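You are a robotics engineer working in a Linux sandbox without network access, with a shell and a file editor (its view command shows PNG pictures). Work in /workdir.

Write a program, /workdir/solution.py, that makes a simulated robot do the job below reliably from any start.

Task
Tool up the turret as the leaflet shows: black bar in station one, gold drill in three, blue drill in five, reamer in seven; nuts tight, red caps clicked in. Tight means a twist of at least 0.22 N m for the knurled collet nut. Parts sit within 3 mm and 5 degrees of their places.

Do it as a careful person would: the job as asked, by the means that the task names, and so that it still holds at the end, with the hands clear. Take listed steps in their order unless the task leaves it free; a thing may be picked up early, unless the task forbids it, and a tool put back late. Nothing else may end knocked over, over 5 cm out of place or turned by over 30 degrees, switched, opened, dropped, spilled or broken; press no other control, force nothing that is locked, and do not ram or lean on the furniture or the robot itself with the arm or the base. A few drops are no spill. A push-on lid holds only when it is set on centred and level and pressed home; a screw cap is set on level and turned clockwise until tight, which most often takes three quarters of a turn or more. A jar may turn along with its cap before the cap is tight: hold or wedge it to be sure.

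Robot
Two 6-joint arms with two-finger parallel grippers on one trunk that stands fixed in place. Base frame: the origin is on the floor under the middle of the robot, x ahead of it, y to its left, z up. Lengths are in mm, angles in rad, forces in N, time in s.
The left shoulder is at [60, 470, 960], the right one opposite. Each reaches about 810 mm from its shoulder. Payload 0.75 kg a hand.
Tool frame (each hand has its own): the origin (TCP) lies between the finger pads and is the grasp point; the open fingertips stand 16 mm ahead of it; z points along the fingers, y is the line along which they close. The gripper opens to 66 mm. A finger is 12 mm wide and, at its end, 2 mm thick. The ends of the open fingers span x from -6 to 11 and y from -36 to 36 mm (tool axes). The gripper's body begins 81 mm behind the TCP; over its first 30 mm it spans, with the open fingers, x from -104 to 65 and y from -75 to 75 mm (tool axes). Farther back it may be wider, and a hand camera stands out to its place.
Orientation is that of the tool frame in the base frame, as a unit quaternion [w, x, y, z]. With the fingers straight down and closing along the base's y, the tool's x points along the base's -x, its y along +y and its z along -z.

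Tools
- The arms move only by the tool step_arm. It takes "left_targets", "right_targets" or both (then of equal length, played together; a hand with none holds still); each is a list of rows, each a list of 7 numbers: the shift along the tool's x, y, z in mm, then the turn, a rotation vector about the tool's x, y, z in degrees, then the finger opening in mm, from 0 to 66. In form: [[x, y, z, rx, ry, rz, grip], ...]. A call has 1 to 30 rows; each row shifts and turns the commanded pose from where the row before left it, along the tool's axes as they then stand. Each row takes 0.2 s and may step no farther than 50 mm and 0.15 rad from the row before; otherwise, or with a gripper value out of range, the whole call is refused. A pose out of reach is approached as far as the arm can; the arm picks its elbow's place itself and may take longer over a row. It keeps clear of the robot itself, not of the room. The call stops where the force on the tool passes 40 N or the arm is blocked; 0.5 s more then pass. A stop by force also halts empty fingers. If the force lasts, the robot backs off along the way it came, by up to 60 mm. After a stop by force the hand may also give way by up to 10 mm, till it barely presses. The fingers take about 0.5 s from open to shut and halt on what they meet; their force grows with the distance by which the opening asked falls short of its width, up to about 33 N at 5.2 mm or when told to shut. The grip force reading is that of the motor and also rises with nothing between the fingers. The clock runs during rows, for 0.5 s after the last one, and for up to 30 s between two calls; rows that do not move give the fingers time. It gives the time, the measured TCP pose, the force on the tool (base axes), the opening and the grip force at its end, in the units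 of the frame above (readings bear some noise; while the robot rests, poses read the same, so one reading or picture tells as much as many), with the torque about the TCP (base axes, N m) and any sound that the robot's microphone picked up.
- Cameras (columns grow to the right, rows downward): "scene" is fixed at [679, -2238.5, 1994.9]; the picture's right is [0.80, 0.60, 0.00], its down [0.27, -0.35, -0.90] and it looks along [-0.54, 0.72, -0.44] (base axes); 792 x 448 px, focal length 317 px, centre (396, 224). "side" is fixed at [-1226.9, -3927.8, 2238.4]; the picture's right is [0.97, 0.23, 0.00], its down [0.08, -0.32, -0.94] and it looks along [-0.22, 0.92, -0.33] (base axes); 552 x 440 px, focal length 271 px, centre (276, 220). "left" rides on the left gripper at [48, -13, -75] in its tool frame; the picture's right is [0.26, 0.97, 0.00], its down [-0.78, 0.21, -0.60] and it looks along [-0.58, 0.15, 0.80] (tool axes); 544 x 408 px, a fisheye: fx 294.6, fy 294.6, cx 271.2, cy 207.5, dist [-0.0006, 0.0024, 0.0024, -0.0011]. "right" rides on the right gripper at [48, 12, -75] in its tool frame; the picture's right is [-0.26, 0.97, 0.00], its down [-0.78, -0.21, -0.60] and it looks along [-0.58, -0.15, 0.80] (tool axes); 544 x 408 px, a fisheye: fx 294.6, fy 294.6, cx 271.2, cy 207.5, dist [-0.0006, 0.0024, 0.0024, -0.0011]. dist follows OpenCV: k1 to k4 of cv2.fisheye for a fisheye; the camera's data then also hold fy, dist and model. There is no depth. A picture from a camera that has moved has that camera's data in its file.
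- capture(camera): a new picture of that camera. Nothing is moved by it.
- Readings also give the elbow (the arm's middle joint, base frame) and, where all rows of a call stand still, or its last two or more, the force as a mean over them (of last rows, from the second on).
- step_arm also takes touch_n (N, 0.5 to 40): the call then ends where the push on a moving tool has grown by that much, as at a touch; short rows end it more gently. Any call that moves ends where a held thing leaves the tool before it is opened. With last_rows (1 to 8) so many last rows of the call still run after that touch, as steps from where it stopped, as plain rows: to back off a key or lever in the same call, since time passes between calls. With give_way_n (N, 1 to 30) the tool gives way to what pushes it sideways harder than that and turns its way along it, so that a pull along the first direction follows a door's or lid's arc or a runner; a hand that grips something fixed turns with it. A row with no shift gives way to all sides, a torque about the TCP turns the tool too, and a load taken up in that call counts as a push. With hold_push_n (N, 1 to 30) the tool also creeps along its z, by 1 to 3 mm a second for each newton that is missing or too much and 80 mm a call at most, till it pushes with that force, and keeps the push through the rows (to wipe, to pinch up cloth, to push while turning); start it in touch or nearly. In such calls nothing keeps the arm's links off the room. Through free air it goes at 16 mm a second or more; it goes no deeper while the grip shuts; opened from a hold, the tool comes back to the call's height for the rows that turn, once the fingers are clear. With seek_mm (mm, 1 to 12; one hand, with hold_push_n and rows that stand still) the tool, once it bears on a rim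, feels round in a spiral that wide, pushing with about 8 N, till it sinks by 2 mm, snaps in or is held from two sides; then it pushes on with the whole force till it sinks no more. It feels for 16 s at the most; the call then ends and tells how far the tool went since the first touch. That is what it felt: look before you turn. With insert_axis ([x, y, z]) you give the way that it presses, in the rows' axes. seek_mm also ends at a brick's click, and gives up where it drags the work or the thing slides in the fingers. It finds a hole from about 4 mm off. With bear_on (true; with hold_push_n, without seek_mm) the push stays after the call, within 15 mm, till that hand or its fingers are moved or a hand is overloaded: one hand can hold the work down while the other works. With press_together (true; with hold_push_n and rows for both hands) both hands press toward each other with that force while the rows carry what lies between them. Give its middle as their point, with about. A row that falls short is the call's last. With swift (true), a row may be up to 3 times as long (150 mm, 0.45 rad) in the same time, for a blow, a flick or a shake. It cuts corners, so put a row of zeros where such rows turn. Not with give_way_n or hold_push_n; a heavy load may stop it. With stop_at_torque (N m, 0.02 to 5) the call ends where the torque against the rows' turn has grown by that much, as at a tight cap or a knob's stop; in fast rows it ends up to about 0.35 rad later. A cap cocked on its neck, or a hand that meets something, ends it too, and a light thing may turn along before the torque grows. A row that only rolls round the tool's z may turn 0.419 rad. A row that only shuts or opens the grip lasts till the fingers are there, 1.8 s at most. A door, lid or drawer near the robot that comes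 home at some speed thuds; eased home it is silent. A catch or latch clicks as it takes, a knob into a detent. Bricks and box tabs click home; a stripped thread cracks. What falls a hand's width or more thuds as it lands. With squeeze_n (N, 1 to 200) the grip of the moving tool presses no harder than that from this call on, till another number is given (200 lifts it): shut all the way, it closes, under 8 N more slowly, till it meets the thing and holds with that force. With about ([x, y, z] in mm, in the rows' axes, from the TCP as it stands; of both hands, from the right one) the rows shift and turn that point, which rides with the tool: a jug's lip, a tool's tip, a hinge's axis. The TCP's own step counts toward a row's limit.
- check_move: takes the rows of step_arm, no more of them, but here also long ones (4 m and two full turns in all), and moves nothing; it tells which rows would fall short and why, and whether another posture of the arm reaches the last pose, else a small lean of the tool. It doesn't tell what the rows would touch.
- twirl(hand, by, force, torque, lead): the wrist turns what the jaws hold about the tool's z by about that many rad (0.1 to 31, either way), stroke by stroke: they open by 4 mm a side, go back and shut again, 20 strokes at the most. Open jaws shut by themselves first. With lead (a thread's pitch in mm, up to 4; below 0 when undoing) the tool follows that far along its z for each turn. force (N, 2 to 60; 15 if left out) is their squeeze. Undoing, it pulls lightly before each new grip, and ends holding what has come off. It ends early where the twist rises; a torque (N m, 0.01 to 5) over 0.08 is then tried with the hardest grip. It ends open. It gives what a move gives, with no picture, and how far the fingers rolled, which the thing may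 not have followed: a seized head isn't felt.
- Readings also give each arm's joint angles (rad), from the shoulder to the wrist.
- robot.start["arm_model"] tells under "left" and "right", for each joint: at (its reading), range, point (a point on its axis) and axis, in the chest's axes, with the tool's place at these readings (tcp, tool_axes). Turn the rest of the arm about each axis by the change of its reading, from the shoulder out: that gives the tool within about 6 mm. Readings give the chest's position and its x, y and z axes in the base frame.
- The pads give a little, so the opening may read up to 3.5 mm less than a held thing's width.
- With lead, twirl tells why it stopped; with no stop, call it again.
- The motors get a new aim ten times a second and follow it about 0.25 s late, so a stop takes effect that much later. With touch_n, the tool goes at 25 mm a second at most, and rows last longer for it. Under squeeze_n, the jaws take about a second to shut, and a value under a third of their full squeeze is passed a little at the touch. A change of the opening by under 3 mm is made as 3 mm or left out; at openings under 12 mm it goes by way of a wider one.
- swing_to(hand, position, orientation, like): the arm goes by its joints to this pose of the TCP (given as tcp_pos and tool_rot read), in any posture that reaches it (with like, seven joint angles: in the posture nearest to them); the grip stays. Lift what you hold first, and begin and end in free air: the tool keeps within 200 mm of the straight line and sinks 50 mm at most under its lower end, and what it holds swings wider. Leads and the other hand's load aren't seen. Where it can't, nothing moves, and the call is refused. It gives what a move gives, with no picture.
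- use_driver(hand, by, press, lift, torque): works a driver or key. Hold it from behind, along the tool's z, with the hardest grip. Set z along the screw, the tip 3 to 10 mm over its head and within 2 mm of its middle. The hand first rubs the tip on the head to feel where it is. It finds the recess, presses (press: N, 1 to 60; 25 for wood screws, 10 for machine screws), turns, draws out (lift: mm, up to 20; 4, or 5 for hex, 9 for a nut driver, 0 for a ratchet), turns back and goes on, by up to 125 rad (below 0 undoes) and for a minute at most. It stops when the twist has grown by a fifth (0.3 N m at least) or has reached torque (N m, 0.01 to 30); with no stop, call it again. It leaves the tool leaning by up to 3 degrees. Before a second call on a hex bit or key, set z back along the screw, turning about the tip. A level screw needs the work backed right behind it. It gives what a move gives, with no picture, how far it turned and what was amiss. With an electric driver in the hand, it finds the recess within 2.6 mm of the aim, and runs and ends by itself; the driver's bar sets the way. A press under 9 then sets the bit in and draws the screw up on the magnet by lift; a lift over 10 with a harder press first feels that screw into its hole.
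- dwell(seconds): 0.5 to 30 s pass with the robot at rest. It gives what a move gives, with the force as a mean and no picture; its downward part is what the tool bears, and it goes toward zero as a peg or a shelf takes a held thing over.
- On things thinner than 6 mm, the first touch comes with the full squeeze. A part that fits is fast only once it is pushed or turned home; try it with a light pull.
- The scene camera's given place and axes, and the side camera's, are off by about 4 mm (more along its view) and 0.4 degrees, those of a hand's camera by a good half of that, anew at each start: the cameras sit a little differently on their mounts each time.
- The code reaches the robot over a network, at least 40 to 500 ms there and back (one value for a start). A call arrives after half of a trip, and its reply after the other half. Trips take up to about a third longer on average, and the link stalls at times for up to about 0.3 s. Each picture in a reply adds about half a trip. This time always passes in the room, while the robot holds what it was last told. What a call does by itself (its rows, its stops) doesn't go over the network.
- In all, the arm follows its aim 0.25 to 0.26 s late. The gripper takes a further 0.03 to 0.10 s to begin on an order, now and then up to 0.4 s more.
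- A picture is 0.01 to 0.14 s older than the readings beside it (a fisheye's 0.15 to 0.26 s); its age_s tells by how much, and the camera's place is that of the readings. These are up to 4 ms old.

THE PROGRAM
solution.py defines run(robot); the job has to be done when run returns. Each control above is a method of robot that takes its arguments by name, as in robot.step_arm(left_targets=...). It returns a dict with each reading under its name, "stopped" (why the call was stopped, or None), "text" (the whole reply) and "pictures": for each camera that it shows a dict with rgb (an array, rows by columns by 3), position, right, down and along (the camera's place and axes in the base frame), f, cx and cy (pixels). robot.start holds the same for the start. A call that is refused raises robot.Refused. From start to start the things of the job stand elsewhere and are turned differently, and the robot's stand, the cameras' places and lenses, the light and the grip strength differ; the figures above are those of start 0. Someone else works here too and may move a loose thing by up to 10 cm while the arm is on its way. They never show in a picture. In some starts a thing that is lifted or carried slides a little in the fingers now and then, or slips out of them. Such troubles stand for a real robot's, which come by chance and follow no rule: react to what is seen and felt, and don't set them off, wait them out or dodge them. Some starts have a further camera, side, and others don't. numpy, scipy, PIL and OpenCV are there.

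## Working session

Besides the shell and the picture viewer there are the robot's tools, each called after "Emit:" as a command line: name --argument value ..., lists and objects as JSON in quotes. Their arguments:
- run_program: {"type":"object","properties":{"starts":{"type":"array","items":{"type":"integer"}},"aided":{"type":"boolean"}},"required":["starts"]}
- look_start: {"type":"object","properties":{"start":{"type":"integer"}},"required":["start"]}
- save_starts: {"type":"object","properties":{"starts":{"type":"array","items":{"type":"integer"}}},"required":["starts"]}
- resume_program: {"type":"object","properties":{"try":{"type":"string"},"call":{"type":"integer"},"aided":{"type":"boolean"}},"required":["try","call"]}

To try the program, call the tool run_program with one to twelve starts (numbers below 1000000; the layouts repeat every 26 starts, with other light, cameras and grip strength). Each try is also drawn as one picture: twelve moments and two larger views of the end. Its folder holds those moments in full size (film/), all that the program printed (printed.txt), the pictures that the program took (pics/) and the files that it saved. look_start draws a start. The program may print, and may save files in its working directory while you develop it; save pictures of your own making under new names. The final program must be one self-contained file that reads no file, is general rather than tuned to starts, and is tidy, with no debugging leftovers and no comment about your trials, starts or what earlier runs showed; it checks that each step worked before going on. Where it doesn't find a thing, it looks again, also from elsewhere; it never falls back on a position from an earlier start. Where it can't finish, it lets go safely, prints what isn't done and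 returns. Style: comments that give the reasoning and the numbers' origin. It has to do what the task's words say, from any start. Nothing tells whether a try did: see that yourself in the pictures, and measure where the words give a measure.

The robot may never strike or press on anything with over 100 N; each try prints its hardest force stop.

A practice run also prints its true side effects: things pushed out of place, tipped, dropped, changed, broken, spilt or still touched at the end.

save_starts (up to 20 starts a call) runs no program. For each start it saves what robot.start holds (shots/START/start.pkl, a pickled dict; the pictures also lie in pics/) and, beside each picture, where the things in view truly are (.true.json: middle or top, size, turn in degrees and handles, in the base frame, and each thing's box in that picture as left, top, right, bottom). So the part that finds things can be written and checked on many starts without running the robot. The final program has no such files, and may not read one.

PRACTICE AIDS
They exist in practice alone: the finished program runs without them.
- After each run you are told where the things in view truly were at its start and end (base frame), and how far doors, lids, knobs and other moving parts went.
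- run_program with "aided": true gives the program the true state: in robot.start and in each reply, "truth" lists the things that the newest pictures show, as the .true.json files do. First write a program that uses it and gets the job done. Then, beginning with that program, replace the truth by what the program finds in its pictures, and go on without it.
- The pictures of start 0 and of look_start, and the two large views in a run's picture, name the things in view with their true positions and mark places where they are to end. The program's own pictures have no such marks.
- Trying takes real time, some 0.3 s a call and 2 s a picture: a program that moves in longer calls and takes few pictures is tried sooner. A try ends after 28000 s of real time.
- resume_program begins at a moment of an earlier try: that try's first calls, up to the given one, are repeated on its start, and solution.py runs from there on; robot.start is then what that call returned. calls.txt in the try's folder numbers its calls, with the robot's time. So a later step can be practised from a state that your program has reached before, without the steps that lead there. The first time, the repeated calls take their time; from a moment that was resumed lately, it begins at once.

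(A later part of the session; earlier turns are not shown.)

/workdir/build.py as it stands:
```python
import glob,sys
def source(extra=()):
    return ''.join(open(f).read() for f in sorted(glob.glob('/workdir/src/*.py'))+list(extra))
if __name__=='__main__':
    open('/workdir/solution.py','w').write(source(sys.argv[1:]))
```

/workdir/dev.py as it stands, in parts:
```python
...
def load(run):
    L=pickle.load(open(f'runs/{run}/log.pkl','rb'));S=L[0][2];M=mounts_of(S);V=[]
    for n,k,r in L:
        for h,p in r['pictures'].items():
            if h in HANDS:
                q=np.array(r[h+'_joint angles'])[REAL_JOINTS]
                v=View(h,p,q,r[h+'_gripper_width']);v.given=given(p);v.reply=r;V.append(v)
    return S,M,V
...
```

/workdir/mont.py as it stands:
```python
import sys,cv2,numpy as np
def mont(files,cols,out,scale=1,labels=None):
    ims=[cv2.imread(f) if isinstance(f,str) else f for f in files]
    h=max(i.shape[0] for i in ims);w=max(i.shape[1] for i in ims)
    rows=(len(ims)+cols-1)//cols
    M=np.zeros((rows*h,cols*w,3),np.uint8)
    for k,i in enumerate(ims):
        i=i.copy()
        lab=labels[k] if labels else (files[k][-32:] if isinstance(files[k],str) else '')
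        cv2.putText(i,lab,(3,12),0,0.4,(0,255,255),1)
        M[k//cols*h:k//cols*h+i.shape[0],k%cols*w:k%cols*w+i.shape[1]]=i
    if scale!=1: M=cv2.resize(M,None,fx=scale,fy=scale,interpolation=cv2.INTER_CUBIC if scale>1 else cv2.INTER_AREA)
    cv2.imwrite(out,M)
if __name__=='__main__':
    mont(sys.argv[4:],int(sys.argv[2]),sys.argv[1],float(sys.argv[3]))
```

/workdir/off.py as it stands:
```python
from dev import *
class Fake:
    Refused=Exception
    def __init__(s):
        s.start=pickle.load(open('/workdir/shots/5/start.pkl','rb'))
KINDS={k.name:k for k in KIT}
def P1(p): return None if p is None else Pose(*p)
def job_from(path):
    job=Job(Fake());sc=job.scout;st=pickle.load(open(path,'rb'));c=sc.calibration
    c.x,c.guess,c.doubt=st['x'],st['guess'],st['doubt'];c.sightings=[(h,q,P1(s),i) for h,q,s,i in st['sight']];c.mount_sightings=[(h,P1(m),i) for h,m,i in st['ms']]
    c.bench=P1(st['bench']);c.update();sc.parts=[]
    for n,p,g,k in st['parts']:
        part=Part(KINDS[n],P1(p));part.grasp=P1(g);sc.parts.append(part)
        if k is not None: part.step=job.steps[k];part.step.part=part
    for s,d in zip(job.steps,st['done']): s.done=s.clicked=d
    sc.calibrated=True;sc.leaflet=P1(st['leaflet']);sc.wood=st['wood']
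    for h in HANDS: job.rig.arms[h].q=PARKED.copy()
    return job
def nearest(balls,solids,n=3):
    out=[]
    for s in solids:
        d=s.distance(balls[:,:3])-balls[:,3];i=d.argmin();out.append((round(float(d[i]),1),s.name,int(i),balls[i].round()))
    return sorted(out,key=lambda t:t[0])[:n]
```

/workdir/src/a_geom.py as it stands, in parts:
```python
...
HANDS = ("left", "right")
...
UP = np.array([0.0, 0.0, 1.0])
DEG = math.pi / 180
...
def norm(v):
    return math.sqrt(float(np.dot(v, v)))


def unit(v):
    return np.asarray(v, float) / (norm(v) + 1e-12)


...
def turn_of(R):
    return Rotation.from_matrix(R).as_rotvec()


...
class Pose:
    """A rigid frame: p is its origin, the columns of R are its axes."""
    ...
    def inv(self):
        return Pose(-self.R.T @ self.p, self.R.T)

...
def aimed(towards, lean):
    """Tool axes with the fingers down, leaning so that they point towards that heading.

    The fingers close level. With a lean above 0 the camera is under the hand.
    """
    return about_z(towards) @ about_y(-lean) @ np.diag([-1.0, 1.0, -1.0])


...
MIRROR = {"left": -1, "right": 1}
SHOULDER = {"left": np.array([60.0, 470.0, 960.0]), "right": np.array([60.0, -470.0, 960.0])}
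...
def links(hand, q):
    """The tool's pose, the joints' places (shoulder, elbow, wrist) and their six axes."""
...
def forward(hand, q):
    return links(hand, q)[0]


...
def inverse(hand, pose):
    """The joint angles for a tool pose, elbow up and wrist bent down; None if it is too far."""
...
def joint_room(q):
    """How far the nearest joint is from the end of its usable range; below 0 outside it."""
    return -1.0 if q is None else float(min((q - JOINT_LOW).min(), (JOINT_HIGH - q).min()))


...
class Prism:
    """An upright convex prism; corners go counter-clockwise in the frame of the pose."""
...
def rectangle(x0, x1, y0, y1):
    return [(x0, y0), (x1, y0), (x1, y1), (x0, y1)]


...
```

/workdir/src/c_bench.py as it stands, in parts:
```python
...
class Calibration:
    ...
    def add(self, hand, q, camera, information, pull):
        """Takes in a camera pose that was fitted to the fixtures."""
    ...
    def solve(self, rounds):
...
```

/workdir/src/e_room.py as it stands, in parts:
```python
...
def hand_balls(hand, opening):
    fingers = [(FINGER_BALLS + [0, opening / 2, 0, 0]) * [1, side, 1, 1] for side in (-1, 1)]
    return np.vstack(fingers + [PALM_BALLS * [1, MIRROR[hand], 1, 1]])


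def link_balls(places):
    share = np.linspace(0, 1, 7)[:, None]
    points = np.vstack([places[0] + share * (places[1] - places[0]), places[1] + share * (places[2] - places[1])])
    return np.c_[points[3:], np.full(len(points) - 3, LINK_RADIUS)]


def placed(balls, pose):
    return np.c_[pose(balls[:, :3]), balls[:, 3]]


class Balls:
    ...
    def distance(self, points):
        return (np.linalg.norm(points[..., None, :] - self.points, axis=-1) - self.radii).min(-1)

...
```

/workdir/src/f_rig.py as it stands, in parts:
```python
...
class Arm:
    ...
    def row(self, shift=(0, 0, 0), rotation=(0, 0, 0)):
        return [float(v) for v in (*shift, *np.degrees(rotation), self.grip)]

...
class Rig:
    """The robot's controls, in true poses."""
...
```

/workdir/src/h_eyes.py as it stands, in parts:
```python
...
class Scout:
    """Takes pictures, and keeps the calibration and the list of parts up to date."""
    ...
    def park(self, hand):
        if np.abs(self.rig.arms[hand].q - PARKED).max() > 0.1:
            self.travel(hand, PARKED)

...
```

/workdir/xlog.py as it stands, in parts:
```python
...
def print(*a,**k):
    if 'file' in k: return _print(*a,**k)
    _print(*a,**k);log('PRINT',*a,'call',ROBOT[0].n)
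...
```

```bash
cd /workdir; cat > t45.py <<'EOF'
from dev import *
S=pickle.load(open(f'runs/{sys.argv[1]}/servo.pkl','rb'))
for s in S:
    if int(sys.argv[2])<=s['call']<=int(sys.argv[3]):
        h=s['hand'];print(s['call'],h,'n',s['n'],'q0',s['q0'],'goal',s['goal'],'\n     q-goal(mrad)',((s['q']-s['goal'])*1000).round(),'tcp',forward(h,s['q']).p.round(),'miss',(forward(h,s['q']).p-forward(h,s['goal']).p).round(1),'F',s['F'],'M',s['M'],s['load'])
EOF
python3 t45.py 036_start22 929 940; python3 t45.py 036_start20 378 392;python3 t45.py 036_start16 978 984; sed -n '380,392p' runs/036_start20/calls.txt | cut -c1-300
```

```text
929 left n 3 q0 [ 0.63  0.9   1.36  0.54  1.65 -2.65] goal [ 0.6   0.92  1.25  0.53  1.74 -2.62] 
     q-goal(mrad) [-1. -1.  3. -1. -1.  1.] tcp [334. 165. 804.] miss [-0.   0.6 -0.2] F [-11.8   8.9   3.8] M [-0.22 -0.16  0.06] None
930 right n 2 q0 [-0.49 -0.88  1.63  0.4   1.87 -0.4 ] goal [ 0.   -0.55  2.    0.    1.6   0.  ] 
     q-goal(mrad) [ -5.   5. -10.   4.   3.  -1.] tcp [ 272. -470. 1086.] miss [ 1.7 -0.2  2. ] F [ 0.5 -2.   4.1] M [0.09 0.09 0.05] None
931 left n 7 q0 [ 0.6   0.92  1.25  0.52  1.74 -2.62] goal [ 0.89 -0.07  2.16  0.06  0.89  0.06] 
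     q-goal(mrad) [ 3. -1. -9. -6.  3.  6.] tcp [261. 206. 920.] miss [ 1.4 -2.   2.9] F [ 6.2 -6.8 -0.3] M [ 0.18  0.04 -0.1 ] None
934 left n 6 q0 [ 0.9  -0.07  2.15  0.05  0.9   0.07] goal [ 1.51  0.59  2.27 -1.41  1.04 -0.27] 
     q-goal(mrad) [-154. -286.  -38.  407.   28.  -14.] tcp [266. 214. 849.] miss [18.9 33.5 65.8] F [ 0.1 -3.9  4.2] M [-0.07  0.11  0.31] None
936 left n 8 q0 [ 1.36  0.3   2.24 -1.    1.07 -0.28] goal [ 1.49  0.64  2.25 -1.46  1.05 -0.23] 
     q-goal(mrad) [-128. -341.  -14.  459.   13.  -56.] tcp [266. 214. 849.] miss [ 8.2 35.4 75.9] F [ 0.5 -3.2  3.9] M [-0.1  0.2  0.3] None
937 left n 8 q0 [ 1.36  0.3   2.23 -1.    1.07 -0.28] goal [ 1.44  0.67  2.23 -1.51  1.04 -0.21] 
     q-goal(mrad) [ -81. -370.    0.  510.   26.  -72.] tcp [266. 214. 849.] miss [-5.9 35.3 83.5] F [ 0.7 -3.7  5.3] M [-0.07  0.23  0.32] None
938 left n 9 q0 [ 1.36  0.3   2.24 -1.    1.07 -0.28] goal [ 1.41  0.69  2.22 -1.55  1.03 -0.2 ] 
     q-goal(mrad) [ -47. -392.   13.  549.   33.  -83.] tcp [266. 214. 849.] miss [-16.5  35.3  89.2] F [ 0.4 -3.2  4.5] M [-0.09  0.31  0.37] None
939 left n 9 q0 [ 1.36  0.3   2.24 -1.    1.07 -0.28] goal [ 1.41  0.69  2.22 -1.55  1.03 -0.2 ] 
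     q-goal(mrad) [ -47. -392.   13.  549.   32.  -84.] tcp [266. 214. 849.] miss [-16.6  35.3  89.1] F [ 0.7 -3.2  3.6] M [-0.1   0.33  0.36] None
940 left n 4 q0 [ 1.36  0.3   2.24 -1.    1.07 -0.28] goal [ 0.   -0.55  2.    0.    1.6   0.  ] 
     q-goal(mrad) [-1189.  -121.   121.   150.   362.  -616.] tcp [ 124.  557. 1078.] miss [-145.6   86.6   -6.3] F [ 0.1 -4.8 -7.7] M [0.2  0.03 0.17] None
378 left n 1 q0 [ 0.59  0.83  1.37 -0.48  1.71  2.58] goal [ 0.59  0.82  1.37 -0.48  1.72  2.57] 
     q-goal(mrad) [  0.   9.   2.   1. -12.   7.] tcp [425. 333. 819.] miss [-0.3  0.1 -5.2] F [ 10.3  -7.1 -11.1] M [-0.1  -0.26 -0.07] collet holder
379 left n 2 q0 [ 0.6   0.82  1.37 -0.48  1.71  2.57] goal [ 0.59  0.79  1.37 -0.48  1.75  2.55] 
     q-goal(mrad) [ 0.  2.  0.  2.  7. -8.] tcp [424. 333. 838.] miss [-1.5  0.3  0.3] F [  0.1   0.5 -10.3] M [-0.14 -0.24 -0.04] collet holder
383 left n 7 q0 [ 0.59  0.79  1.36 -0.48  1.76  2.54] goal [ 0.97  0.99  0.73 -0.34  0.66  0.49] 
     q-goal(mrad) [  1.  24. -12. -18.  25.  -1.] tcp [502. -93. 878.] miss [  0.3   4.  -14.4] F [ 1.4 -1.  -1.5] M [ 0.22  0.19 -0.01] collet holder
384 left n 2 q0 [ 0.97  1.01  0.72 -0.36  0.69  0.49] goal [ 0.97  0.99  0.73 -0.34  0.67  0.49] 
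     q-goal(mrad) [ 1. 20.  6. -2.  2.  0.] tcp [500. -96. 878.] miss [ -2.    1.8 -16.6] F [ 20.6 -29.8 -11.4] M [0.22 0.17 0.04] collet holder
385 left n 1 q0 [ 0.97  1.    0.74 -0.34  0.67  0.49] goal [ 0.97  1.    0.74 -0.35  0.65  0.5 ] 
     q-goal(mrad) [ 1.  9.  3. 10. 21. -8.] tcp [499. -94. 874.] miss [ -3.2   3.2 -11.1] F [-4.9  6.4 -3.2] M [-0.14 -0.07  0.01] collet holder
386 left n 1 q0 [ 0.97  1.    0.75 -0.34  0.67  0.49] goal [ 0.97  1.    0.74 -0.33  0.68  0.48] 
     q-goal(mrad) [-0.  9.  3.  3.  5. -4.] tcp [498. -92. 873.] miss [-1.2  1.8 -8.7] F [-8.8 12.6 -5.2] M [-0.17 -0.07  0.05] collet holder
387 left n 2 q0 [ 0.97  1.01  0.74 -0.33  0.69  0.48] goal [ 0.97  0.98  0.72 -0.31  0.72  0.46] 
     q-goal(mrad) [-0. 22.  7. -6. -6.  7.] tcp [498. -92. 878.] miss [ -0.8   2.  -18.1] F [ -0.1  -0.6 -10.6] M [-0.14 -0.05  0.05] collet holder
388 left n 2 q0 [ 0.97  1.01  0.72 -0.32  0.71  0.47] goal [ 0.97  0.98  0.72 -0.31  0.72  0.46] 
     q-goal(mrad) [ -0.   6.  -4.   2.   4. -16.] tcp [498. -94. 892.] miss [-0.2  0.3 -3.2] F [  3.6  -3.4 -11. ] M [-0.14 -0.04 -0.16] collet holder
391 left n 8 q0 [ 0.97  0.99  0.71 -0.31  0.72  0.45] goal [ 0.89  0.59  1.77 -0.44  1.59  2.68] 
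     q-goal(mrad) [   77.   394. -1060.   149.  -834. -2236.] tcp [495. -91. 891.] miss [ 181.7 -384.3   52.5] F [-14.3  20.7  -4.9] M [-0.13 -0.15  0.01] collet holder
392 left n 1 q0 [ 0.97  0.98  0.71 -0.3   0.75  0.44] goal [ 0.97  0.98  0.7  -0.29  0.77  0.43] 
     q-goal(mrad) [ 0.  8. -1. -3. -4.  3.] tcp [495. -91. 894.] miss [ 0.2 -0.2 -4.7] F [  8.4 -12.   -7.7] M [0.19 0.12 0.13] collet holder
981 left n 8 q0 [ 0.1   0.86  1.1   0.44  1.45 -2.14] goal [ 0.88  1.05  0.51 -0.23  1.11  0.38] 
     q-goal(mrad) [  6.  41. -67. -24.  53.  -3.] tcp [525. -28. 883.] miss [ 0.1  1.6 -5.8] F [-14.8  19.   -4.8] M [0.07 0.03 0.02] boring holder
982 left n 1 q0 [ 0.89  1.09  0.44 -0.25  1.16  0.38] goal [ 0.88  1.05  0.5  -0.23  1.11  0.38] 
     q-goal(mrad) [-2. 27. -4.  0.  5.  3.] tcp [525. -27. 874.] miss [ -0.5   2.6 -17.3] F [ 1.3 -0.9 -1.7] M [-0.1   0.04 -0.1 ] boring holder
983 left n 1 q0 [ 0.88  1.08  0.5  -0.23  1.12  0.38] goal [ 0.88  1.08  0.47 -0.22  1.15  0.38] 
     q-goal(mrad) [ 0. 21. 12. -3. -3.  0.] tcp [523. -24. 864.] miss [ -1.8   2.7 -18.2] F [-2.9  3.2 -3.1] M [0.15 0.09 0.12] boring holder
984 left n 3 q0 [ 0.88  1.1   0.48 -0.23  1.14  0.38] goal [ 0.88  1.09  0.4  -0.22  1.2   0.37] 
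     q-goal(mrad) [  1.  26. -41.   2.  29.  -9.] tcp [524. -26. 892.] miss [-0.7  0.4 -4.3] F [ -3.2   3.6 -10.4] M [-0.1  -0.17  0.07] boring holder
380 614.1 s step_arm
381 614.3 s capture
382 621.2 s step_arm
383 625.1 s step_arm
384 626.3 s step_arm
385 627.3 s step_arm
386 628.2 s step_arm
387 629.2 s step_arm
388 630.3 s step_arm
389 631.1 s step_arm
390 631.3 s capture
391 633.2 s step_arm
392 634.3 s step_arm
```

```bash
cd /workdir; cat > t46.py <<'EOF'
from dev import *
q=np.array([1.36,0.3,2.24,-1.,1.07,-0.28]);t,p,a=links('left',q);print(t.p,t.R,p)
b=placed(hand_balls('left',62),t);print(b[b[:,0].argsort()[:6]])
ims=[]
for s,c in ((22,'scene'),(5,'side'),(2,'scene'),(2,'side')):
    f=f'shots/{s}/pics/000_{c}.png'
    try: im=cv2.imread(f);d=json.load(open(f[:-3]+'json'))
    except Exception as e: print(e);continue
    P=np.array([60,0,900.])-d['position'];u=d['cx']+d['f']*(P@d['right'])/(P@d['along']);v=d['cy']+d['f']*(P@d['down'])/(P@d['along']);r=900*d['f']/(P@d['along'])
    ims.append(cv2.resize(cv2.getRectSubPix(im,(int(2*r),int(2*r)),(float(u),float(v))),(500,500),interpolation=cv2.INTER_CUBIC))
cv2.imwrite('v/a.png',np.hstack(ims))
EOF
python3 t46.py; grep -n -i "trunk\|check_move\|clear of" *.md notes* 2>/dev/null | head
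```

```text
[265.16 215.68 849.04] [[ 0.42  0.58  0.7 ]
 [ 0.59 -0.76  0.27]
 [ 0.69  0.3  -0.66]] [[  60.    470.    960.  ]
 [  90.46  327.63 1228.99]
 [ 125.99  161.6   981.66]]
[[125.78 161.52 981.86  40.  ]
 [141.24 139.94 856.77  23.  ]
 [144.53 148.07 871.06  22.5 ]
 [144.83 168.92 963.71  36.33]
 [147.81 156.19 885.35  22.  ]
 [155.14 121.73 863.93  23.  ]]
```

View /workdir/v/a.png

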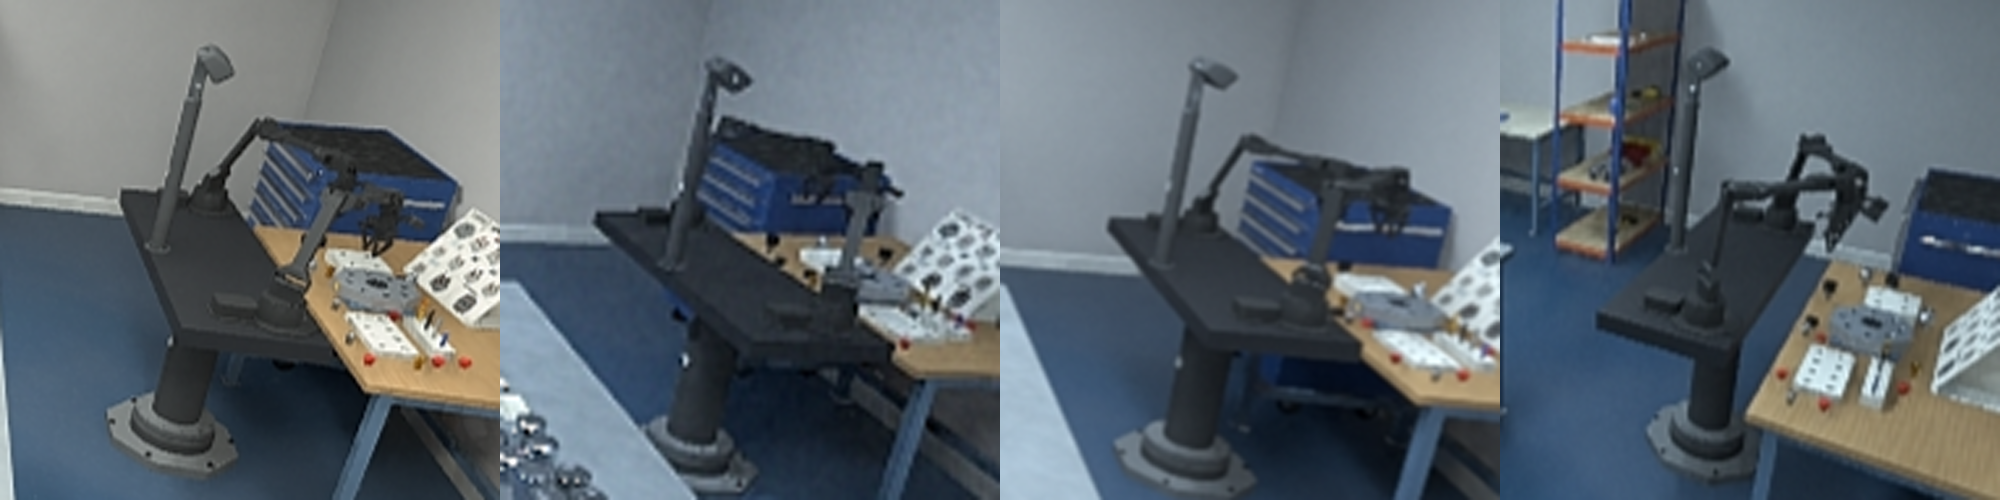

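```bash
cd /workdir; cat > t47.py <<'EOF'
from dev import *
def ray(s,c,x,y):
    d=json.load(open(f'shots/{s}/pics/000_{c}.json'));P=np.array([60,0,900.])-d['position'];u=d['cx']+d['f']*(P@d['right'])/(P@d['along']);v=d['cy']+d['f']*(P@d['down'])/(P@d['along']);r=900*d['f']/(P@d['along']);n=int(2*r)
    U=u+((x+.5)/500*n-.5)-(n-1)/2;V=v+((y+.5)/500*n-.5)-(n-1)/2
    return np.array(d['position']),unit(np.array(d['right'])*(U-d['cx'])/d['f']+np.array(d['down'])*(V-d['cy'])/d['f']+d['along'])
def tri(*R):
    A=sum(np.eye(3)-np.outer(w,w) for p,w in R);b=sum((np.eye(3)-np.outer(w,w))@p for p,w in R);return np.linalg.solve(A,b)
print('back near',tri(ray(2,'scene',213,331),ray(2,'side',98,314)))
print('front near',tri(ray(2,'scene',362,343),ray(2,'side',231,349)))
print('back far',tri(ray(2,'scene',108,219),ray(22,'scene',121,190),ray(5,'side',95,213)))
print('mast foot',tri(ray(2,'scene',162,263),ray(2,'side',176,249)),'head',tri(ray(2,'scene',215,75),ray(2,'side',208,62)))
EOF
python3 t47.py
cat > t48.py <<'EOF'
# nearest approach of all reached postures to a trial plate; and stalls
from dev import *
P=Prism('p',Pose([0,0,0]),rectangle(-250,140,-580,580),770,830);out=[]
for f in glob.glob('runs/03[0-9]*/servo.pkl'):
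    for s in pickle.load(open(f,'rb')):
        h=s['hand'];t,p,a=links(h,s['q']);b=np.vstack([placed(hand_balls(h,40),t),link_balls(p)]);d=P.distance(b[:,:3])-b[:,3];i=d.argmin()
        out.append((round(d[i]),f[5:16],s['call'],h,b[i].round(),round(norm(forward(h,s['goal']).p-t.p))))
out.sort(key=lambda o:o[0]);seen=set()
for o in out:
    k=(o[1],o[3],tuple((o[4][:3]//30)))
    if k not in seen and o[0]<60: seen.add(k);print(o)
EOF
python3 t48.py
```

```text
back near [-237.88 -601.33  818.65]
front near [ 180.19 -569.02  811.86]
back far [-280.98  506.5   859.93]
mast foot [-211.88    7.5   827.74] head [-165.49  -10.94 1531.03]
(4, '036_start22', 934, 'left', array([142., 138., 857.,  23.]), 76)
(25, '036_start20', 180, 'right', array([ 159., -358.,  875.,   23.]), 103)
(32, '036_start20', 288, 'right', array([ 153., -361.,  884.,   23.]), 261)
(37, '036_start6/', 1939, 'right', array([ 188., -151.,  857.,   18.]), 1)
(37, '036_start16', 68, 'left', array([192., -54., 848.,  18.]), 5)
(38, '036_start6/', 631, 'right', array([188., -29., 858.,  18.]), 5)
(39, '036_start6/', 632, 'right', array([196., -36., 844.,  18.]), 1)
(41, '036_start8/', 291, 'left', array([ 199., -145.,  839.,   18.]), 4)
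(41, '036_start6/', 633, 'right', array([199., -42., 832.,  18.]), 2)
(42, '036_start6/', 1938, 'right', array([ 188., -145.,  866.,   18.]), 1)
(43, '036_start4/', 459, 'left', array([201.,  64., 836.,  18.]), 1)
(43, '036_start16', 69, 'left', array([201., -50., 830.,  18.]), 1)
(44, '036_start4/', 461, 'left', array([201.,  65., 840.,  18.]), 4)
(46, '036_start8/', 287, 'left', array([ 200., -123.,  851.,   18.]), 6)
(46, '036_start4/', 458, 'left', array([201.,  59., 850.,  18.]), 2)
(47, '036_start8/', 173, 'left', array([201.,  17., 854.,  18.]), 4)
(47, '036_start16', 818, 'right', array([199.,  58., 856.,  18.]), 3)
(47, '036_start16', 819, 'right', array([204.,  62., 844.,  18.]), 1)
(48, '036_start8/', 285, 'left', array([ 196., -115.,  864.,   18.]), 5)
(49, '036_start4/', 940, 'left', array([199., -36., 861.,  18.]), 3)
(50, '036_start6/', 1942, 'right', array([ 189., -152.,  878.,   18.]), 2)
(50, '036_start4/', 814, 'left', array([197., -70., 868.,  18.]), 7)
(51, '036_start6/', 1937, 'right', array([ 186., -134.,  882.,   18.]), 4)
(52, '036_start4/', 800, 'left', array([197., -69., 871.,  18.]), 4)
(54, '036_start8/', 176, 'left', array([208., 106., 853.,  18.]), 4)
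(54, '036_start8/', 177, 'left', array([211., 112., 843.,  18.]), 1)
(56, '036_start4/', 815, 'left', array([184., -54., 889.,  18.]), 2)
(56, '036_start4/', 942, 'left', array([214., -44., 838.,  18.]), 1)
(57, '036_start4/', 944, 'left', array([214., -43., 843.,  18.]), 5)
```

```bash
cd /workdir; cat > ex21.py <<'EOF'
def run(robot):
    rig=Rig(robot);rng=np.random.default_rng(0);out=[]
    sc=Scout(rig)
    for h in HANDS: sc.park(h)
    while len(out)<420:
        h=HANDS[len(out)%2];R=aimed(rng.uniform(-180,180)*DEG,rng.uniform(-80,80)*DEG)
        if R[0,2]<-0.2: continue
        p=np.array([rng.uniform(230,330),MIRROR[h]*rng.uniform(-580,200),rng.uniform(750,850)])
        d=np.array([1.,0,0]) if rng.random()<.6 else UP
        poses=[Pose(p+d*s,R) for s in np.arange(160,-41,-8.)]
        Q=[inverse(h,x) for x in poses]
        ok=[joint_room(q)>0 for q in Q]
        n=ok.index(False) if False in ok else len(ok)
        if n<15 or np.abs(np.diff(Q[:n],axis=0)).max()>.2: continue
        q0=rig.arms[h].q;lead=[forward(h,q) for q in np.linspace(q0,Q[0],5)]
        P=lead+poses[1:n];rows=[rig.arms[h].row((a.inv()@b).p,turn_of((a.inv()@b).R)) for a,b in zip(P,P[1:])]
        try: t=robot.check_move(**{h+'_targets':rows})['text']
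        except robot.Refused as e: t='REFUSED '+str(e)
        out.append((h,Q[:n],t))
    pickle.dump(out,open('probe.pkl','wb'))
    for o in out[:14]: print(len(o[1]),o[2][:400])
EOF
python3 build.py xlog.py ex21.py
```

```text
(no output)
```

Emit:
run_program --starts '[22]' --aided true

```text
start 22: the program crashed; ended at 4 s after 1 calls; force stops 0; side effects: none; picture: runs/037_start22/film.png
truly, at the start (base frame, mm): boring holder middle [469.0, 421.0, 775.0], turned -70.0 degrees; reducing sleeve middle [414.0, 131.0, 759.0], turned -83.0 degrees; boring holder middle [396.0, 343.0, 775.0], turned -14.0 degrees; reducing sleeve middle [457.0, -494.0, 759.0], turned -36.0 degrees; collet holder middle [331.0, 98.0, 778.0], turned 36.0 degrees; spring collet middle [308.0, -389.0, 759.0], turned 100.0 degrees; collet holder middle [630.0, 52.0, 778.0], turned -32.0 degrees; spring collet middle [344.0, -146.0, 759.0], turned 116.0 degrees; twist drill middle [555.0, -223.0, 801.0], turned -90.0 degrees; boring bar middle [555.0, -277.0, 794.0], turned -90.0 degrees; short spot drill middle [555.0, -388.0, 785.0], turned -90.0 degrees; knurled collet nut middle [348.0, 176.0, 753.0], turned 168.0 degrees; knurled collet nut middle [641.0, 128.0, 753.0], turned 40.0 degrees; blanking cap middle [507.0, -176.0, 754.0], turned -61.0 degrees; blanking cap middle [320.0, -509.0, 754.0], turned -128.0 degrees; blanking cap middle [598.0, -448.0, 754.0], turned 50.0 degrees
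truly, at the end (base frame, mm): boring holder middle [469.0, 421.0, 775.0], turned -70.0 degrees; reducing sleeve middle [414.0, 131.0, 759.0], turned -83.0 degrees; boring holder middle [396.0, 343.0, 775.0], turned -14.0 degrees; reducing sleeve middle [457.0, -494.0, 759.0], turned -36.0 degrees; collet holder middle [331.0, 98.0, 778.0], turned 36.0 degrees; spring collet middle [308.0, -389.0, 759.0], turned 100.0 degrees; collet holder middle [630.0, 52.0, 778.0], turned -32.0 degrees; spring collet middle [344.0, -146.0, 759.0], turned 116.0 degrees; twist drill middle [555.0, -223.0, 801.0], turned -90.0 degrees; boring bar middle [555.0, -277.0, 794.0], turned -90.0 degrees; short spot drill middle [555.0, -388.0, 785.0], turned -90.0 degrees; knurled collet nut middle [348.0, 176.0, 753.0], turned 168.0 degrees; knurled collet nut middle [641.0, 128.0, 753.0], turned 40.0 degrees; blanking cap middle [507.0, -176.0, 754.0], turned -61.0 degrees; blanking cap middle [320.0, -509.0, 754.0], turned -128.0 degrees; blanking cap middle [598.0, -448.0, 754.0], turned 50.0 degrees
Traceback (most recent call last):
  File "solution.py", line 2706, in run
    for h in HANDS: sc.park(h)
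                    ~~~~~~~^^^
  File "solution.py", line 1472, in park
    self.travel(hand, PARKED)
    ~~~~~~~~~~~^^^^^^^^^^^^^^
  File "solution.py", line 1468, in travel
    self.rig.travel(hand, goal, self.solids(without), rest)
    ~~~~~~~~~~~~~~~^^^^^^^^^^^^^^^^^^^^^^^^^^^^^^^^^^^^^^^^
  File "solution.py", line 1170, in travel
    self.follow(hand, between(path[:-1] + [goal + 0.05 * (path[-2] - goal), goal], 0.5), rest=rest)
    ~~~~~~~~~~~^^^^^^^^^^^^^^^^^^^^^^^^^^^^^^^^^^^^^^^^^^^^^^^^^^^^^^^^^^^^^^^^^^^^^^^^^^^^^^^^^^^^
  File "solution.py", line 2578, in <lambda>
    setattr(cls,name,lambda self,*a,**k: fn(old,self,*a,**k))
                                         ~~^^^^^^^^^^^^^^^^^
  File "solution.py", line 2605, in _
    finally: SERVO.append(dict(hand=hand,q0=q0,aim=aim,way0=way,way=arm.way.copy(),goal=path[-1],n=len(path),q=arm.q.copy(),k=k,call=ROBOT[0].n,F=arm.force,M=arm.moment,load=arm.load and arm.load.kind.name))
                                                                                                                                     ^^^^^^^^^^
AttributeError: 'NoneType' object has no attribute 'n'
```

```bash
cd /workdir; sed -i 's/    rig=Rig(robot);/    robot=Spy(robot);rig=Rig(robot);/' ex21.py; python3 build.py xlog.py ex21.py
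```

```text
(no output)
```

Emit:
run_program --starts '[22]' --aided true

```text
start 22: the program ran to its end; ended at 32 s after 422 calls; force stops 0; side effects: none; picture: runs/038_start22/film.png
truly, at the start (base frame, mm): boring holder middle [469.0, 421.0, 775.0], turned -70.0 degrees; reducing sleeve middle [414.0, 131.0, 759.0], turned -83.0 degrees; boring holder middle [396.0, 343.0, 775.0], turned -14.0 degrees; reducing sleeve middle [457.0, -494.0, 759.0], turned -36.0 degrees; collet holder middle [331.0, 98.0, 778.0], turned 36.0 degrees; spring collet middle [308.0, -389.0, 759.0], turned 100.0 degrees; collet holder middle [630.0, 52.0, 778.0], turned -32.0 degrees; spring collet middle [344.0, -146.0, 759.0], turned 116.0 degrees; twist drill middle [555.0, -223.0, 801.0], turned -90.0 degrees; boring bar middle [555.0, -277.0, 794.0], turned -90.0 degrees; short spot drill middle [555.0, -388.0, 785.0], turned -90.0 degrees; knurled collet nut middle [348.0, 176.0, 753.0], turned 168.0 degrees; knurled collet nut middle [641.0, 128.0, 753.0], turned 40.0 degrees; blanking cap middle [507.0, -176.0, 754.0], turned -61.0 degrees; blanking cap middle [320.0, -509.0, 754.0], turned -128.0 degrees; blanking cap middle [598.0, -448.0, 754.0], turned 50.0 degrees
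truly, at the end (base frame, mm): boring holder middle [469.0, 421.0, 775.0], turned -70.0 degrees; reducing sleeve middle [414.0, 131.0, 759.0], turned -83.0 degrees; boring holder middle [396.0, 343.0, 775.0], turned -14.0 degrees; reducing sleeve middle [457.0, -494.0, 759.0], turned -36.0 degrees; collet holder middle [331.0, 98.0, 778.0], turned 36.0 degrees; spring collet middle [308.0, -389.0, 759.0], turned 100.0 degrees; collet holder middle [630.0, 52.0, 778.0], turned -32.0 degrees; spring collet middle [344.0, -146.0, 759.0], turned 116.0 degrees; reamer middle [555.0, -332.0, 796.0], turned -90.0 degrees; short spot drill middle [555.0, -388.0, 785.0], turned -90.0 degrees; knurled collet nut middle [348.0, 176.0, 753.0], turned 168.0 degrees; knurled collet nut middle [641.0, 128.0, 753.0], turned 40.0 degrees; blanking cap middle [320.0, -509.0, 754.0], turned -128.0 degrees; blanking cap middle [598.0, -448.0, 754.0], turned 50.0 degrees; blanking cap middle [521.0, -462.0, 754.0], turned 22.0 degrees
26 every row is in reach
26 right hand would fall short: row 20, 21, 22, 23, 24, 25, 26, 27, 28, 29 (row 20: the arm would meet the robot's body; short by 5.0 mm and 0.0 rad; no clear posture reaches the last pose from here; it does with the tool turned by [-0.087, 0.524, 0.0] rad about the base axes)
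26 every row is in reach
26 right hand would fall short: row 14, 15, 16, 17, 18, 19, 20, 21, 22, 23, 24, 25, 26, 27, 28, 29 (row 14: the arm would meet the robot's body; short by 6.0 mm and 0.0 rad; no clear posture reaches the last pose from here)
26 every row is in reach
26 every row is in reach
26 left hand would fall short: row 25, 26, 27, 28, 29 (row 25: the arm would meet the robot's body; short by 9.0 mm and 0.0 rad; no clear posture reaches the last pose from here; it does with the tool turned by [-0.157, 0.105, -0.192] rad about the base axes)
26 right hand would fall short: row 24, 25, 26, 27, 28, 29 (row 24: the arm would meet the robot's body; short by 5.0 mm and 0.0 rad; no clear posture reaches the last pose from here; it does with the tool turned by [-0.314, 0.314, -0.262] rad about the base axes)
26 every row is in reach
26 right hand would fall short: row 23, 24, 25, 26, 27, 28, 29 (row 23: the arm would meet the robot's body; short by 6.0 mm and 0.0 rad; no clear posture reaches the last pose from here; it does with the tool turned by [-0.087, 0.157, -0.489] rad about the base axes)
26 every row is in reach
26 every row is in reach
26 every row is in reach
20 right hand would fall short: row 15, 16, 17, 18, 19, 20, 21, 22, 23 (row 15: the arm would meet the robot's body; short by 9.0 mm and 0.0 rad; no clear posture reaches the last pose from here)
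```

```bash
cd /workdir; cat > t49.py <<'EOF'
from dev import *
import re,collections
D=pickle.load(open('runs/038_start22/probe.pkl','rb'));bad=[];good=[];why=collections.Counter()
for h,Q,t in D:
    m=re.search(r'\(row (\d+): ([^;]*);',t);why[m[2] if m else t[:30]]+=1
    if not m: good.append((h,Q[-1]));continue
    k=int(m[1])-4   # row 4 reaches Q[0]
    if k>=1 and 'body' in m[2]: bad.append((h,Q[k]));good.append((h,Q[k-1]))
    elif k>=1: print(m[2],h,Q[k])
print(why,len(bad),len(good))
def B(h,q):
    t,p,a=links(h,q);return np.vstack([placed(hand_balls(h,66),t),link_balls(p)])
Bb=[B(*x) for x in bad];Bg=[B(*x) for x in good]
def gaps(S,BB): return np.array([min((s.distance(b[:,:3])-b[:,3]).min() for s in S) for b in BB])
best=[]
for x in range(120,200,10):
  for z in range(810,880,10):
    S=[Prism('p',Pose([0,0,0]),rectangle(-250,x,-590,590),700,z)]
    gb,gg=gaps(S,Bb),gaps(S,Bg);best.append((np.std(np.sort(gb)[:int(.85*len(gb))]),x,z,np.percentile(gb,[0,10,50,80,90,100]),np.percentile(gg,[0,10])))
best.sort(key=lambda b:b[0])
for b in best[:5]: print(b)
_,x,z,_,_=best[0];S=Prism('p',Pose([0,0,0]),rectangle(-250,x,-590,590),700,z);gb=gaps([S],Bb)
for i in np.argsort(-gb)[:22]:
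    b=Bb[i];j=(S.distance(b[:,:3])-b[:,3]).argmin();h,q=bad[i];c=SHOULDER[h];dd=np.linalg.norm(b[:-11,:2]-c[:2],axis=1)-b[:-11,3];k=dd.argmin()
    print(round(gb[i]),h,q,'ball',j,b[j].round(),'pedestal',round(dd[k]),b[k].round())
EOF
python3 t49.py
```

```text
Counter({'every row is in reach': 238, "the arm would meet the robot's body": 182}) 182 420
(np.float64(4.694421644177293), 180, 840, array([-31.28, -20.12, -14.1 ,  -8.47,  -4.07,  38.18]), array([-31.02, -11.93]))
(np.float64(4.787666604858159), 190, 850, array([-42.16, -30.16, -24.34, -18.4 , -13.76,  28.18]), array([-41.28, -22.1 ]))
(np.float64(4.8286463068953696), 170, 830, array([-20.83,  -9.68,  -2.57,   3.09,   8.63,  48.18]), array([-17.87,   0.04]))
(np.float64(5.387234067611165), 160, 820, array([-8.42,  1.51,  9.46, 15.87, 21.35, 58.56]), array([-4.03, 11.27]))
(np.float64(5.5486769419882105), 170, 840, array([-30.43, -15.38,  -7.08,  -0.9 ,   4.6 ,  38.18]), array([-25.81,  -6.25]))
38 left [-0.49 -0.33  2.81  1.36  0.3   1.39] ball 112 [168. 525. 901.  23.] pedestal 98 [168. 525. 901.  23.]
29 right [ 0.23 -0.37  2.88 -1.53  0.64 -0.91] ball 115 [ 178. -454.  892.   23.] pedestal 85 [ 182. -442. 1020.   40.]
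21 left [ 0.45 -0.04  2.78 -1.08  1.02  2.68] ball 72 [196. 533. 864.   8.] pedestal 87 [163. 493. 906.  18.]
20 right [-0.13 -0.14  2.76 -0.54  0.34 -1.97] ball 63 [ 207. -543.  856.   11.] pedestal 90 [ 172. -453.  895.   23.]
16 left [ 0.43 -0.26  2.88 -1.91  0.53 -0.68] ball 115 [181. 428. 879.  23.] pedestal 91 [ 179.  415. 1007.   40.]
14 right [-0.8  -0.08  2.7   0.78  0.97 -2.54] ball 72 [ 192. -493.  859.    8.] pedestal 89 [ 156. -518.  909.   18.]
13 left [-0.17  0.21  2.62  0.13  0.48 -2.92] ball 91 [210. 548. 845.  18.] pedestal 87 [170. 464. 885.  23.]
13 right [ 0.47 -0.27  2.88 -0.99  0.55  2.04] ball 33 [ 197. -489.  853.    9.] pedestal 89 [ 175. -411. 1007.   40.]
12 left [ 0.1   0.01  2.76 -0.36  0.29 -2.02] ball 36 [204. 496. 849.  13.] pedestal 95 [163. 413. 881.  23.]
11 left [ 0.35  0.04  2.65 -0.02  0.48  2.82] ball 63 [202. 376. 838.  11.] pedestal 88 [169. 451. 902.  23.]
7 left [-0.2  -0.17  2.8   0.94  0.74  0.81] ball 60 [189. 406. 851.   8.] pedestal 87 [159. 434. 903.  18.]
6 right [-0.04 -0.06  2.79  0.73  0.33  1.51] ball 23 [ 197. -427.  839.   11.] pedestal 99 [ 172. -520.  879.   23.]
4 right [ 0.66  0.43  2.89 -2.    1.41  0.17] ball 113 [ 206. -435.  836.   22.] pedestal 84 [ 158. -394.  913.   40.]
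2 right [-0.49 -0.14  2.85  1.05  0.58 -2.29] ball 74 [ 190. -459.  847.   10.] pedestal 88 [ 165. -459.  889.   18.]
-1 right [ 0.01 -0.18  2.73 -0.    0.59  1.36] ball 32 [ 187. -466.  841.    8.] pedestal 87 [ 165. -473.  903.   18.]
-1 right [ 0.32 -0.12  2.71  0.07  0.55 -1.33] ball 61 [ 187. -396.  844.    9.] pedestal 99 [ 166. -421.  896.   18.]
-3 left [ 1.24  0.59  2.24 -1.47  0.95  2.75] ball 117 [202. 186. 860.  33.] pedestal 254 [231. 259. 818.  18.]
-4 right [-0.08 -0.14  2.8   0.56  0.43 -1.65] ball 74 [ 186. -439.  841.   10.] pedestal 95 [ 167. -434.  886.   18.]
-4 left [ 0.67  0.65  2.81 -2.05  1.46  0.28] ball 130 [167. 386. 878.  42.] pedestal 96 [167. 385. 878.  40.]
-5 left [ 0.09 -0.07  2.72 -0.1   0.53 -0.9 ] ball 34 [185. 455. 842.  10.] pedestal 99 [172. 438. 886.  18.]
-5 left [-0.59  0.29  2.78  1.37  1.08  0.08] ball 112 [198. 526. 809.  23.] pedestal 99 [175. 447. 868.  18.]
-5 right [ 0.13 -0.2   2.7  -0.13  0.81  2.7 ] ball 18 [ 181. -441.  837.    5.] pedestal 69 [ 146. -504.  957.   23.]
```

```bash
cd /workdir; cat t20.py | head -40; python3 why.py 7,152,-53 9,165,-58 10,142,32 3,190,-210 2,1,137 7,137,-174 19,237,245 13,81,133
```

```text
from dev import *
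class FakeRig:
    def __init__(s,O): s.calibration=Calibration(); s.calibration.put_bench(O)
def layout(n):
    T={}
    for f in glob.glob(f'shots/{n}/pics/*.true.json'):
        d=json.load(open(f))
        for t in (d if isinstance(d,list) else d.get('things',d)): T[(t['name'],tuple(t['centre']))]=t
    T=list(T.values())
    d=[t for t in T if t['name']=='twist drill'][0]['centre']
    O=np.array([round((d[0]-60)/5)*5,round((d[1]+192.5)/10)*10,740.])
    parts=[]
    for t in T:
        k=KN.get(t['name'])
        if k is None: continue
        c=np.array(t['centre'])
        if t['tilt']<4: parts.append(Part(k,Pose([c[0],c[1],t['foot_top_z'][0]])))
        else:
            R=about_z((t['yaw']-90)*DEG)@about_y(t['tilt']*DEG)
            parts.append(Part(k,Pose(c-R[:,2]*k.length/2,R)))
    for k,s in zip(TOOLS,TOOL_SLOTS):
        if not any(p.kind is k for p in parts): parts.append(Part(k,Pose(O+s)))
    lf=[t for t in T if t['name']=='leaflet']
    if lf:
        a=(lf[0]['yaw']+90)*DEG;c=np.array(lf[0]['centre'])-O;c[2]=0
        lf=Pose(c-96.5*flat(a),about_z(a))
    else: lf=Pose([230.,0,0])
    return O,parts,lf
if __name__=='__main__':
  for n in map(int,sys.argv[1:]):
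    O,parts,lf=layout(n);rig=FakeRig(O);B=rig.calibration.bench;t0=time.time();out=[]
    def solids(wo=None): return room_solids(B,lf)+[r for p in parts if p is not wo for r in p.solids()]
    for st in leaflet_steps():
        tag='%s%d'%(st.kind.name.split()[0][:3]+st.kind.name.split()[-1][:1],st.number);legs=[]
        for it in range(4):
            best=None
            for p in parts:
                if p.kind is st.kind and not p.step:
                    tg=st.site(B,solids(p))
                    r=first_leg(rig,Site(p.kind,p.pose,solids(p)),tg,best[0] if best else math.inf)
7 [495.  70. 740.] reducing sleeve [152.  -53.   19.5] [0. 0. 1.] leaflet [230.   0.   0.] 0.0
    cost inf lift 22.0
    gap -36.1 ('left', 60, 38.5, 310, np.float64(0.87), np.float64(7.1)) turret ball 117 pose 5
    gap -36.1 ('left', 60, 38.5, 335, np.float64(0.87), np.float64(7.1)) turret ball 117 pose 5
    gap -45.2 ('left', 65, 38.5, 310, np.float64(0.93), np.float64(7.2)) turret ball 117 pose 5
    gap -45.2 ('left', 65, 38.5, 335, np.float64(0.92), np.float64(7.1)) turret ball 117 pose 5
    gap -48.7 ('left', 70, 38.5, 315, np.float64(1.0), np.float64(7.5)) turret ball 106 pose 0
    14 reachable
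9 [495.  20. 740.] reducing sleeve [165.  -58.   19.5] [0. 0. 1.] leaflet [230.   0.   0.] 0.0
    cost inf lift 22.0
    gap -6.1 ('right', 50, 38.5, 40, np.float64(0.75), np.float64(6.3)) turret ball 86 pose 5
    gap -8.5 ('right', 50, 38.5, 35, np.float64(0.75), np.float64(6.2)) turret ball 85 pose 5
    gap -11.7 ('right', -50, 38.5, 220, np.float64(0.79), np.float64(6.4)) tool rack ball 6 pose 6
    gap -14.5 ('right', 70, 38.5, 40, np.float64(1.03), np.float64(7.7)) turret ball 90 pose 5
    gap -16.3 ('right', -50, 38.5, 210, np.float64(0.79), np.float64(6.2)) turret ball 2 pose 6
    28 reachable
10 [495.  20. 740.] reducing sleeve [142.   32.   19.5] [0. 0. 1.] leaflet [230.   0.   0.] 0.0
    cost inf lift 22.0
    gap -10.3 ('left', 40, 38.5, 340, np.float64(0.7), np.float64(4.2)) turret ball 43 pose 5
    gap -10.5 ('left', 40, 38.5, 335, np.float64(0.74), np.float64(3.6)) turret ball 42 pose 5
    gap -11.8 ('left', 40, 38.5, 330, np.float64(0.76), np.float64(3.5)) turret ball 42 pose 5
    gap -12.8 ('left', 40, 38.5, 325, np.float64(0.77), np.float64(3.4)) turret ball 42 pose 5
    gap -12.8 ('left', 45, 38.5, 330, np.float64(0.9), np.float64(4.3)) turret ball 43 pose 5
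    158 reachable
3 [545.  20. 740.] reducing sleeve [ 190.  -210.    19.5] [0. 0. 1.] leaflet [230.   0.   0.] 0.0
    cost 20.194657544921444 lift 22.0
    gap 1.5 ('right', 50, 38.5, 40, np.float64(0.74), np.float64(5.5)) reamer ball 106 pose 2
    gap -1.3 ('right', 50, 38.5, 35, np.float64(0.8), np.float64(5.6)) gold drill ball 103 pose 1
    gap -7.2 ('right', 50, 38.5, 10, np.float64(0.8), np.float64(5.6)) gold drill ball 101 pose 2
    gap -7.3 ('right', 55, 38.5, 35, np.float64(0.9), np.float64(6.4)) black bar ball 101 pose 2
    gap -7.7 ('right', 50, 38.5, 30, np.float64(0.83), np.float64(6.0)) gold drill ball 103 pose 2
    68 reachable
2 [ 495. -130.  740.] collet nut [  1.  137.   12.9] [0. 0. 1.] leaflet [230.   0.   0.] 0.0
    cost inf lift 82.0
    gap 0.2 ('left', 20, 15, 270, np.float64(0.61), np.float64(4.1)) holder rack ball 44 pose 5
    gap -1.8 ('left', 20, 15, 275, np.float64(0.67), np.float64(3.4)) holder rack ball 83 pose 5
    gap -1.8 ('left', 20, 15, 265, np.float64(0.53), np.float64(5.9)) holder rack ball 43 pose 5
    gap -2.8 ('left', 25, 15, 270, np.float64(0.77), np.float64(2.6)) holder rack ball 44 pose 5
    gap -3.0 ('left', -20, 15, 90, np.float64(0.68), np.float64(3.4)) holder rack ball 71 pose 5
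    1008 reachable
7 [495.  70. 740.] spring collet [ 137. -174.   19.] [0. 0. 1.] leaflet [230.   0.   0.] 0.0
    cost inf lift 22.0
    gap 0.2 ('right', 30, 36, 5, np.float64(0.64), np.float64(4.6)) gold drill ball 105 pose 3
    gap -0.7 ('right', 25, 36, 40, np.float64(0.57), np.float64(5.0)) gold drill ball 75 pose 2
    gap -5.0 ('right', -40, 36, 255, np.float64(0.72), np.float64(4.3)) black bar ball 92 pose 5
    gap -5.6 ('right', 25, 36, 35, np.float64(0.59), np.float64(4.8)) gold drill ball 105 pose 0
    gap -6.4 ('right', -25, 36, 220, np.float64(0.67), np.float64(4.3)) gold drill ball 23 pose 2
    337 reachable
19 [495. -30. 740.] collet nut [237.  245.   12.9] [0. 0. 1.] leaflet [230.   0.   0.] 0.0
    cost inf lift 22.0
    gap -18.9 ('left', 45, 15, 330, np.float64(0.81), np.float64(5.2)) boring holder ball 35 pose 1
    gap -20.1 ('left', 50, 15, 355, np.float64(0.87), np.float64(5.4)) boring holder ball 104 pose 0
    gap -20.9 ('left', 50, 15, 330, np.float64(0.92), np.float64(7.0)) boring holder ball 35 pose 1
    gap -22.8 ('left', 55, 15, 0, np.float64(0.9), np.float64(5.3)) boring holder ball 106 pose 5
    gap -22.8 ('left', 55, 15, 355, np.float64(0.95), np.float64(6.0)) boring holder ball 107 pose 5
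    63 reachable
13 [495.  20. 740.] collet holder [ 81. 133.  22.] [-0.84  0.43  0.34] leaflet [230.   0.   0.] 0.0
    cost inf lift 47.0
    gap -6.0 ('left', -70, 65, 180, np.float64(0.69), np.float64(2.7)) holder rack ball 67 pose 5
    gap -6.1 ('left', -30, 65, 165, np.float64(1.65), np.float64(6.5)) holder rack ball 67 pose 5
    gap -6.1 ('left', -35, 65, 165, np.float64(1.58), np.float64(4.4)) turret ball 31 pose 5
    gap -6.2 ('left', -55, 65, 175, np.float64(1.18), np.float64(0.1)) holder rack ball 67 pose 5
    gap -6.3 ('left', -25, 65, 165, np.float64(1.72), np.float64(7.2)) holder rack ball 67 pose 5
    590 reachable
```

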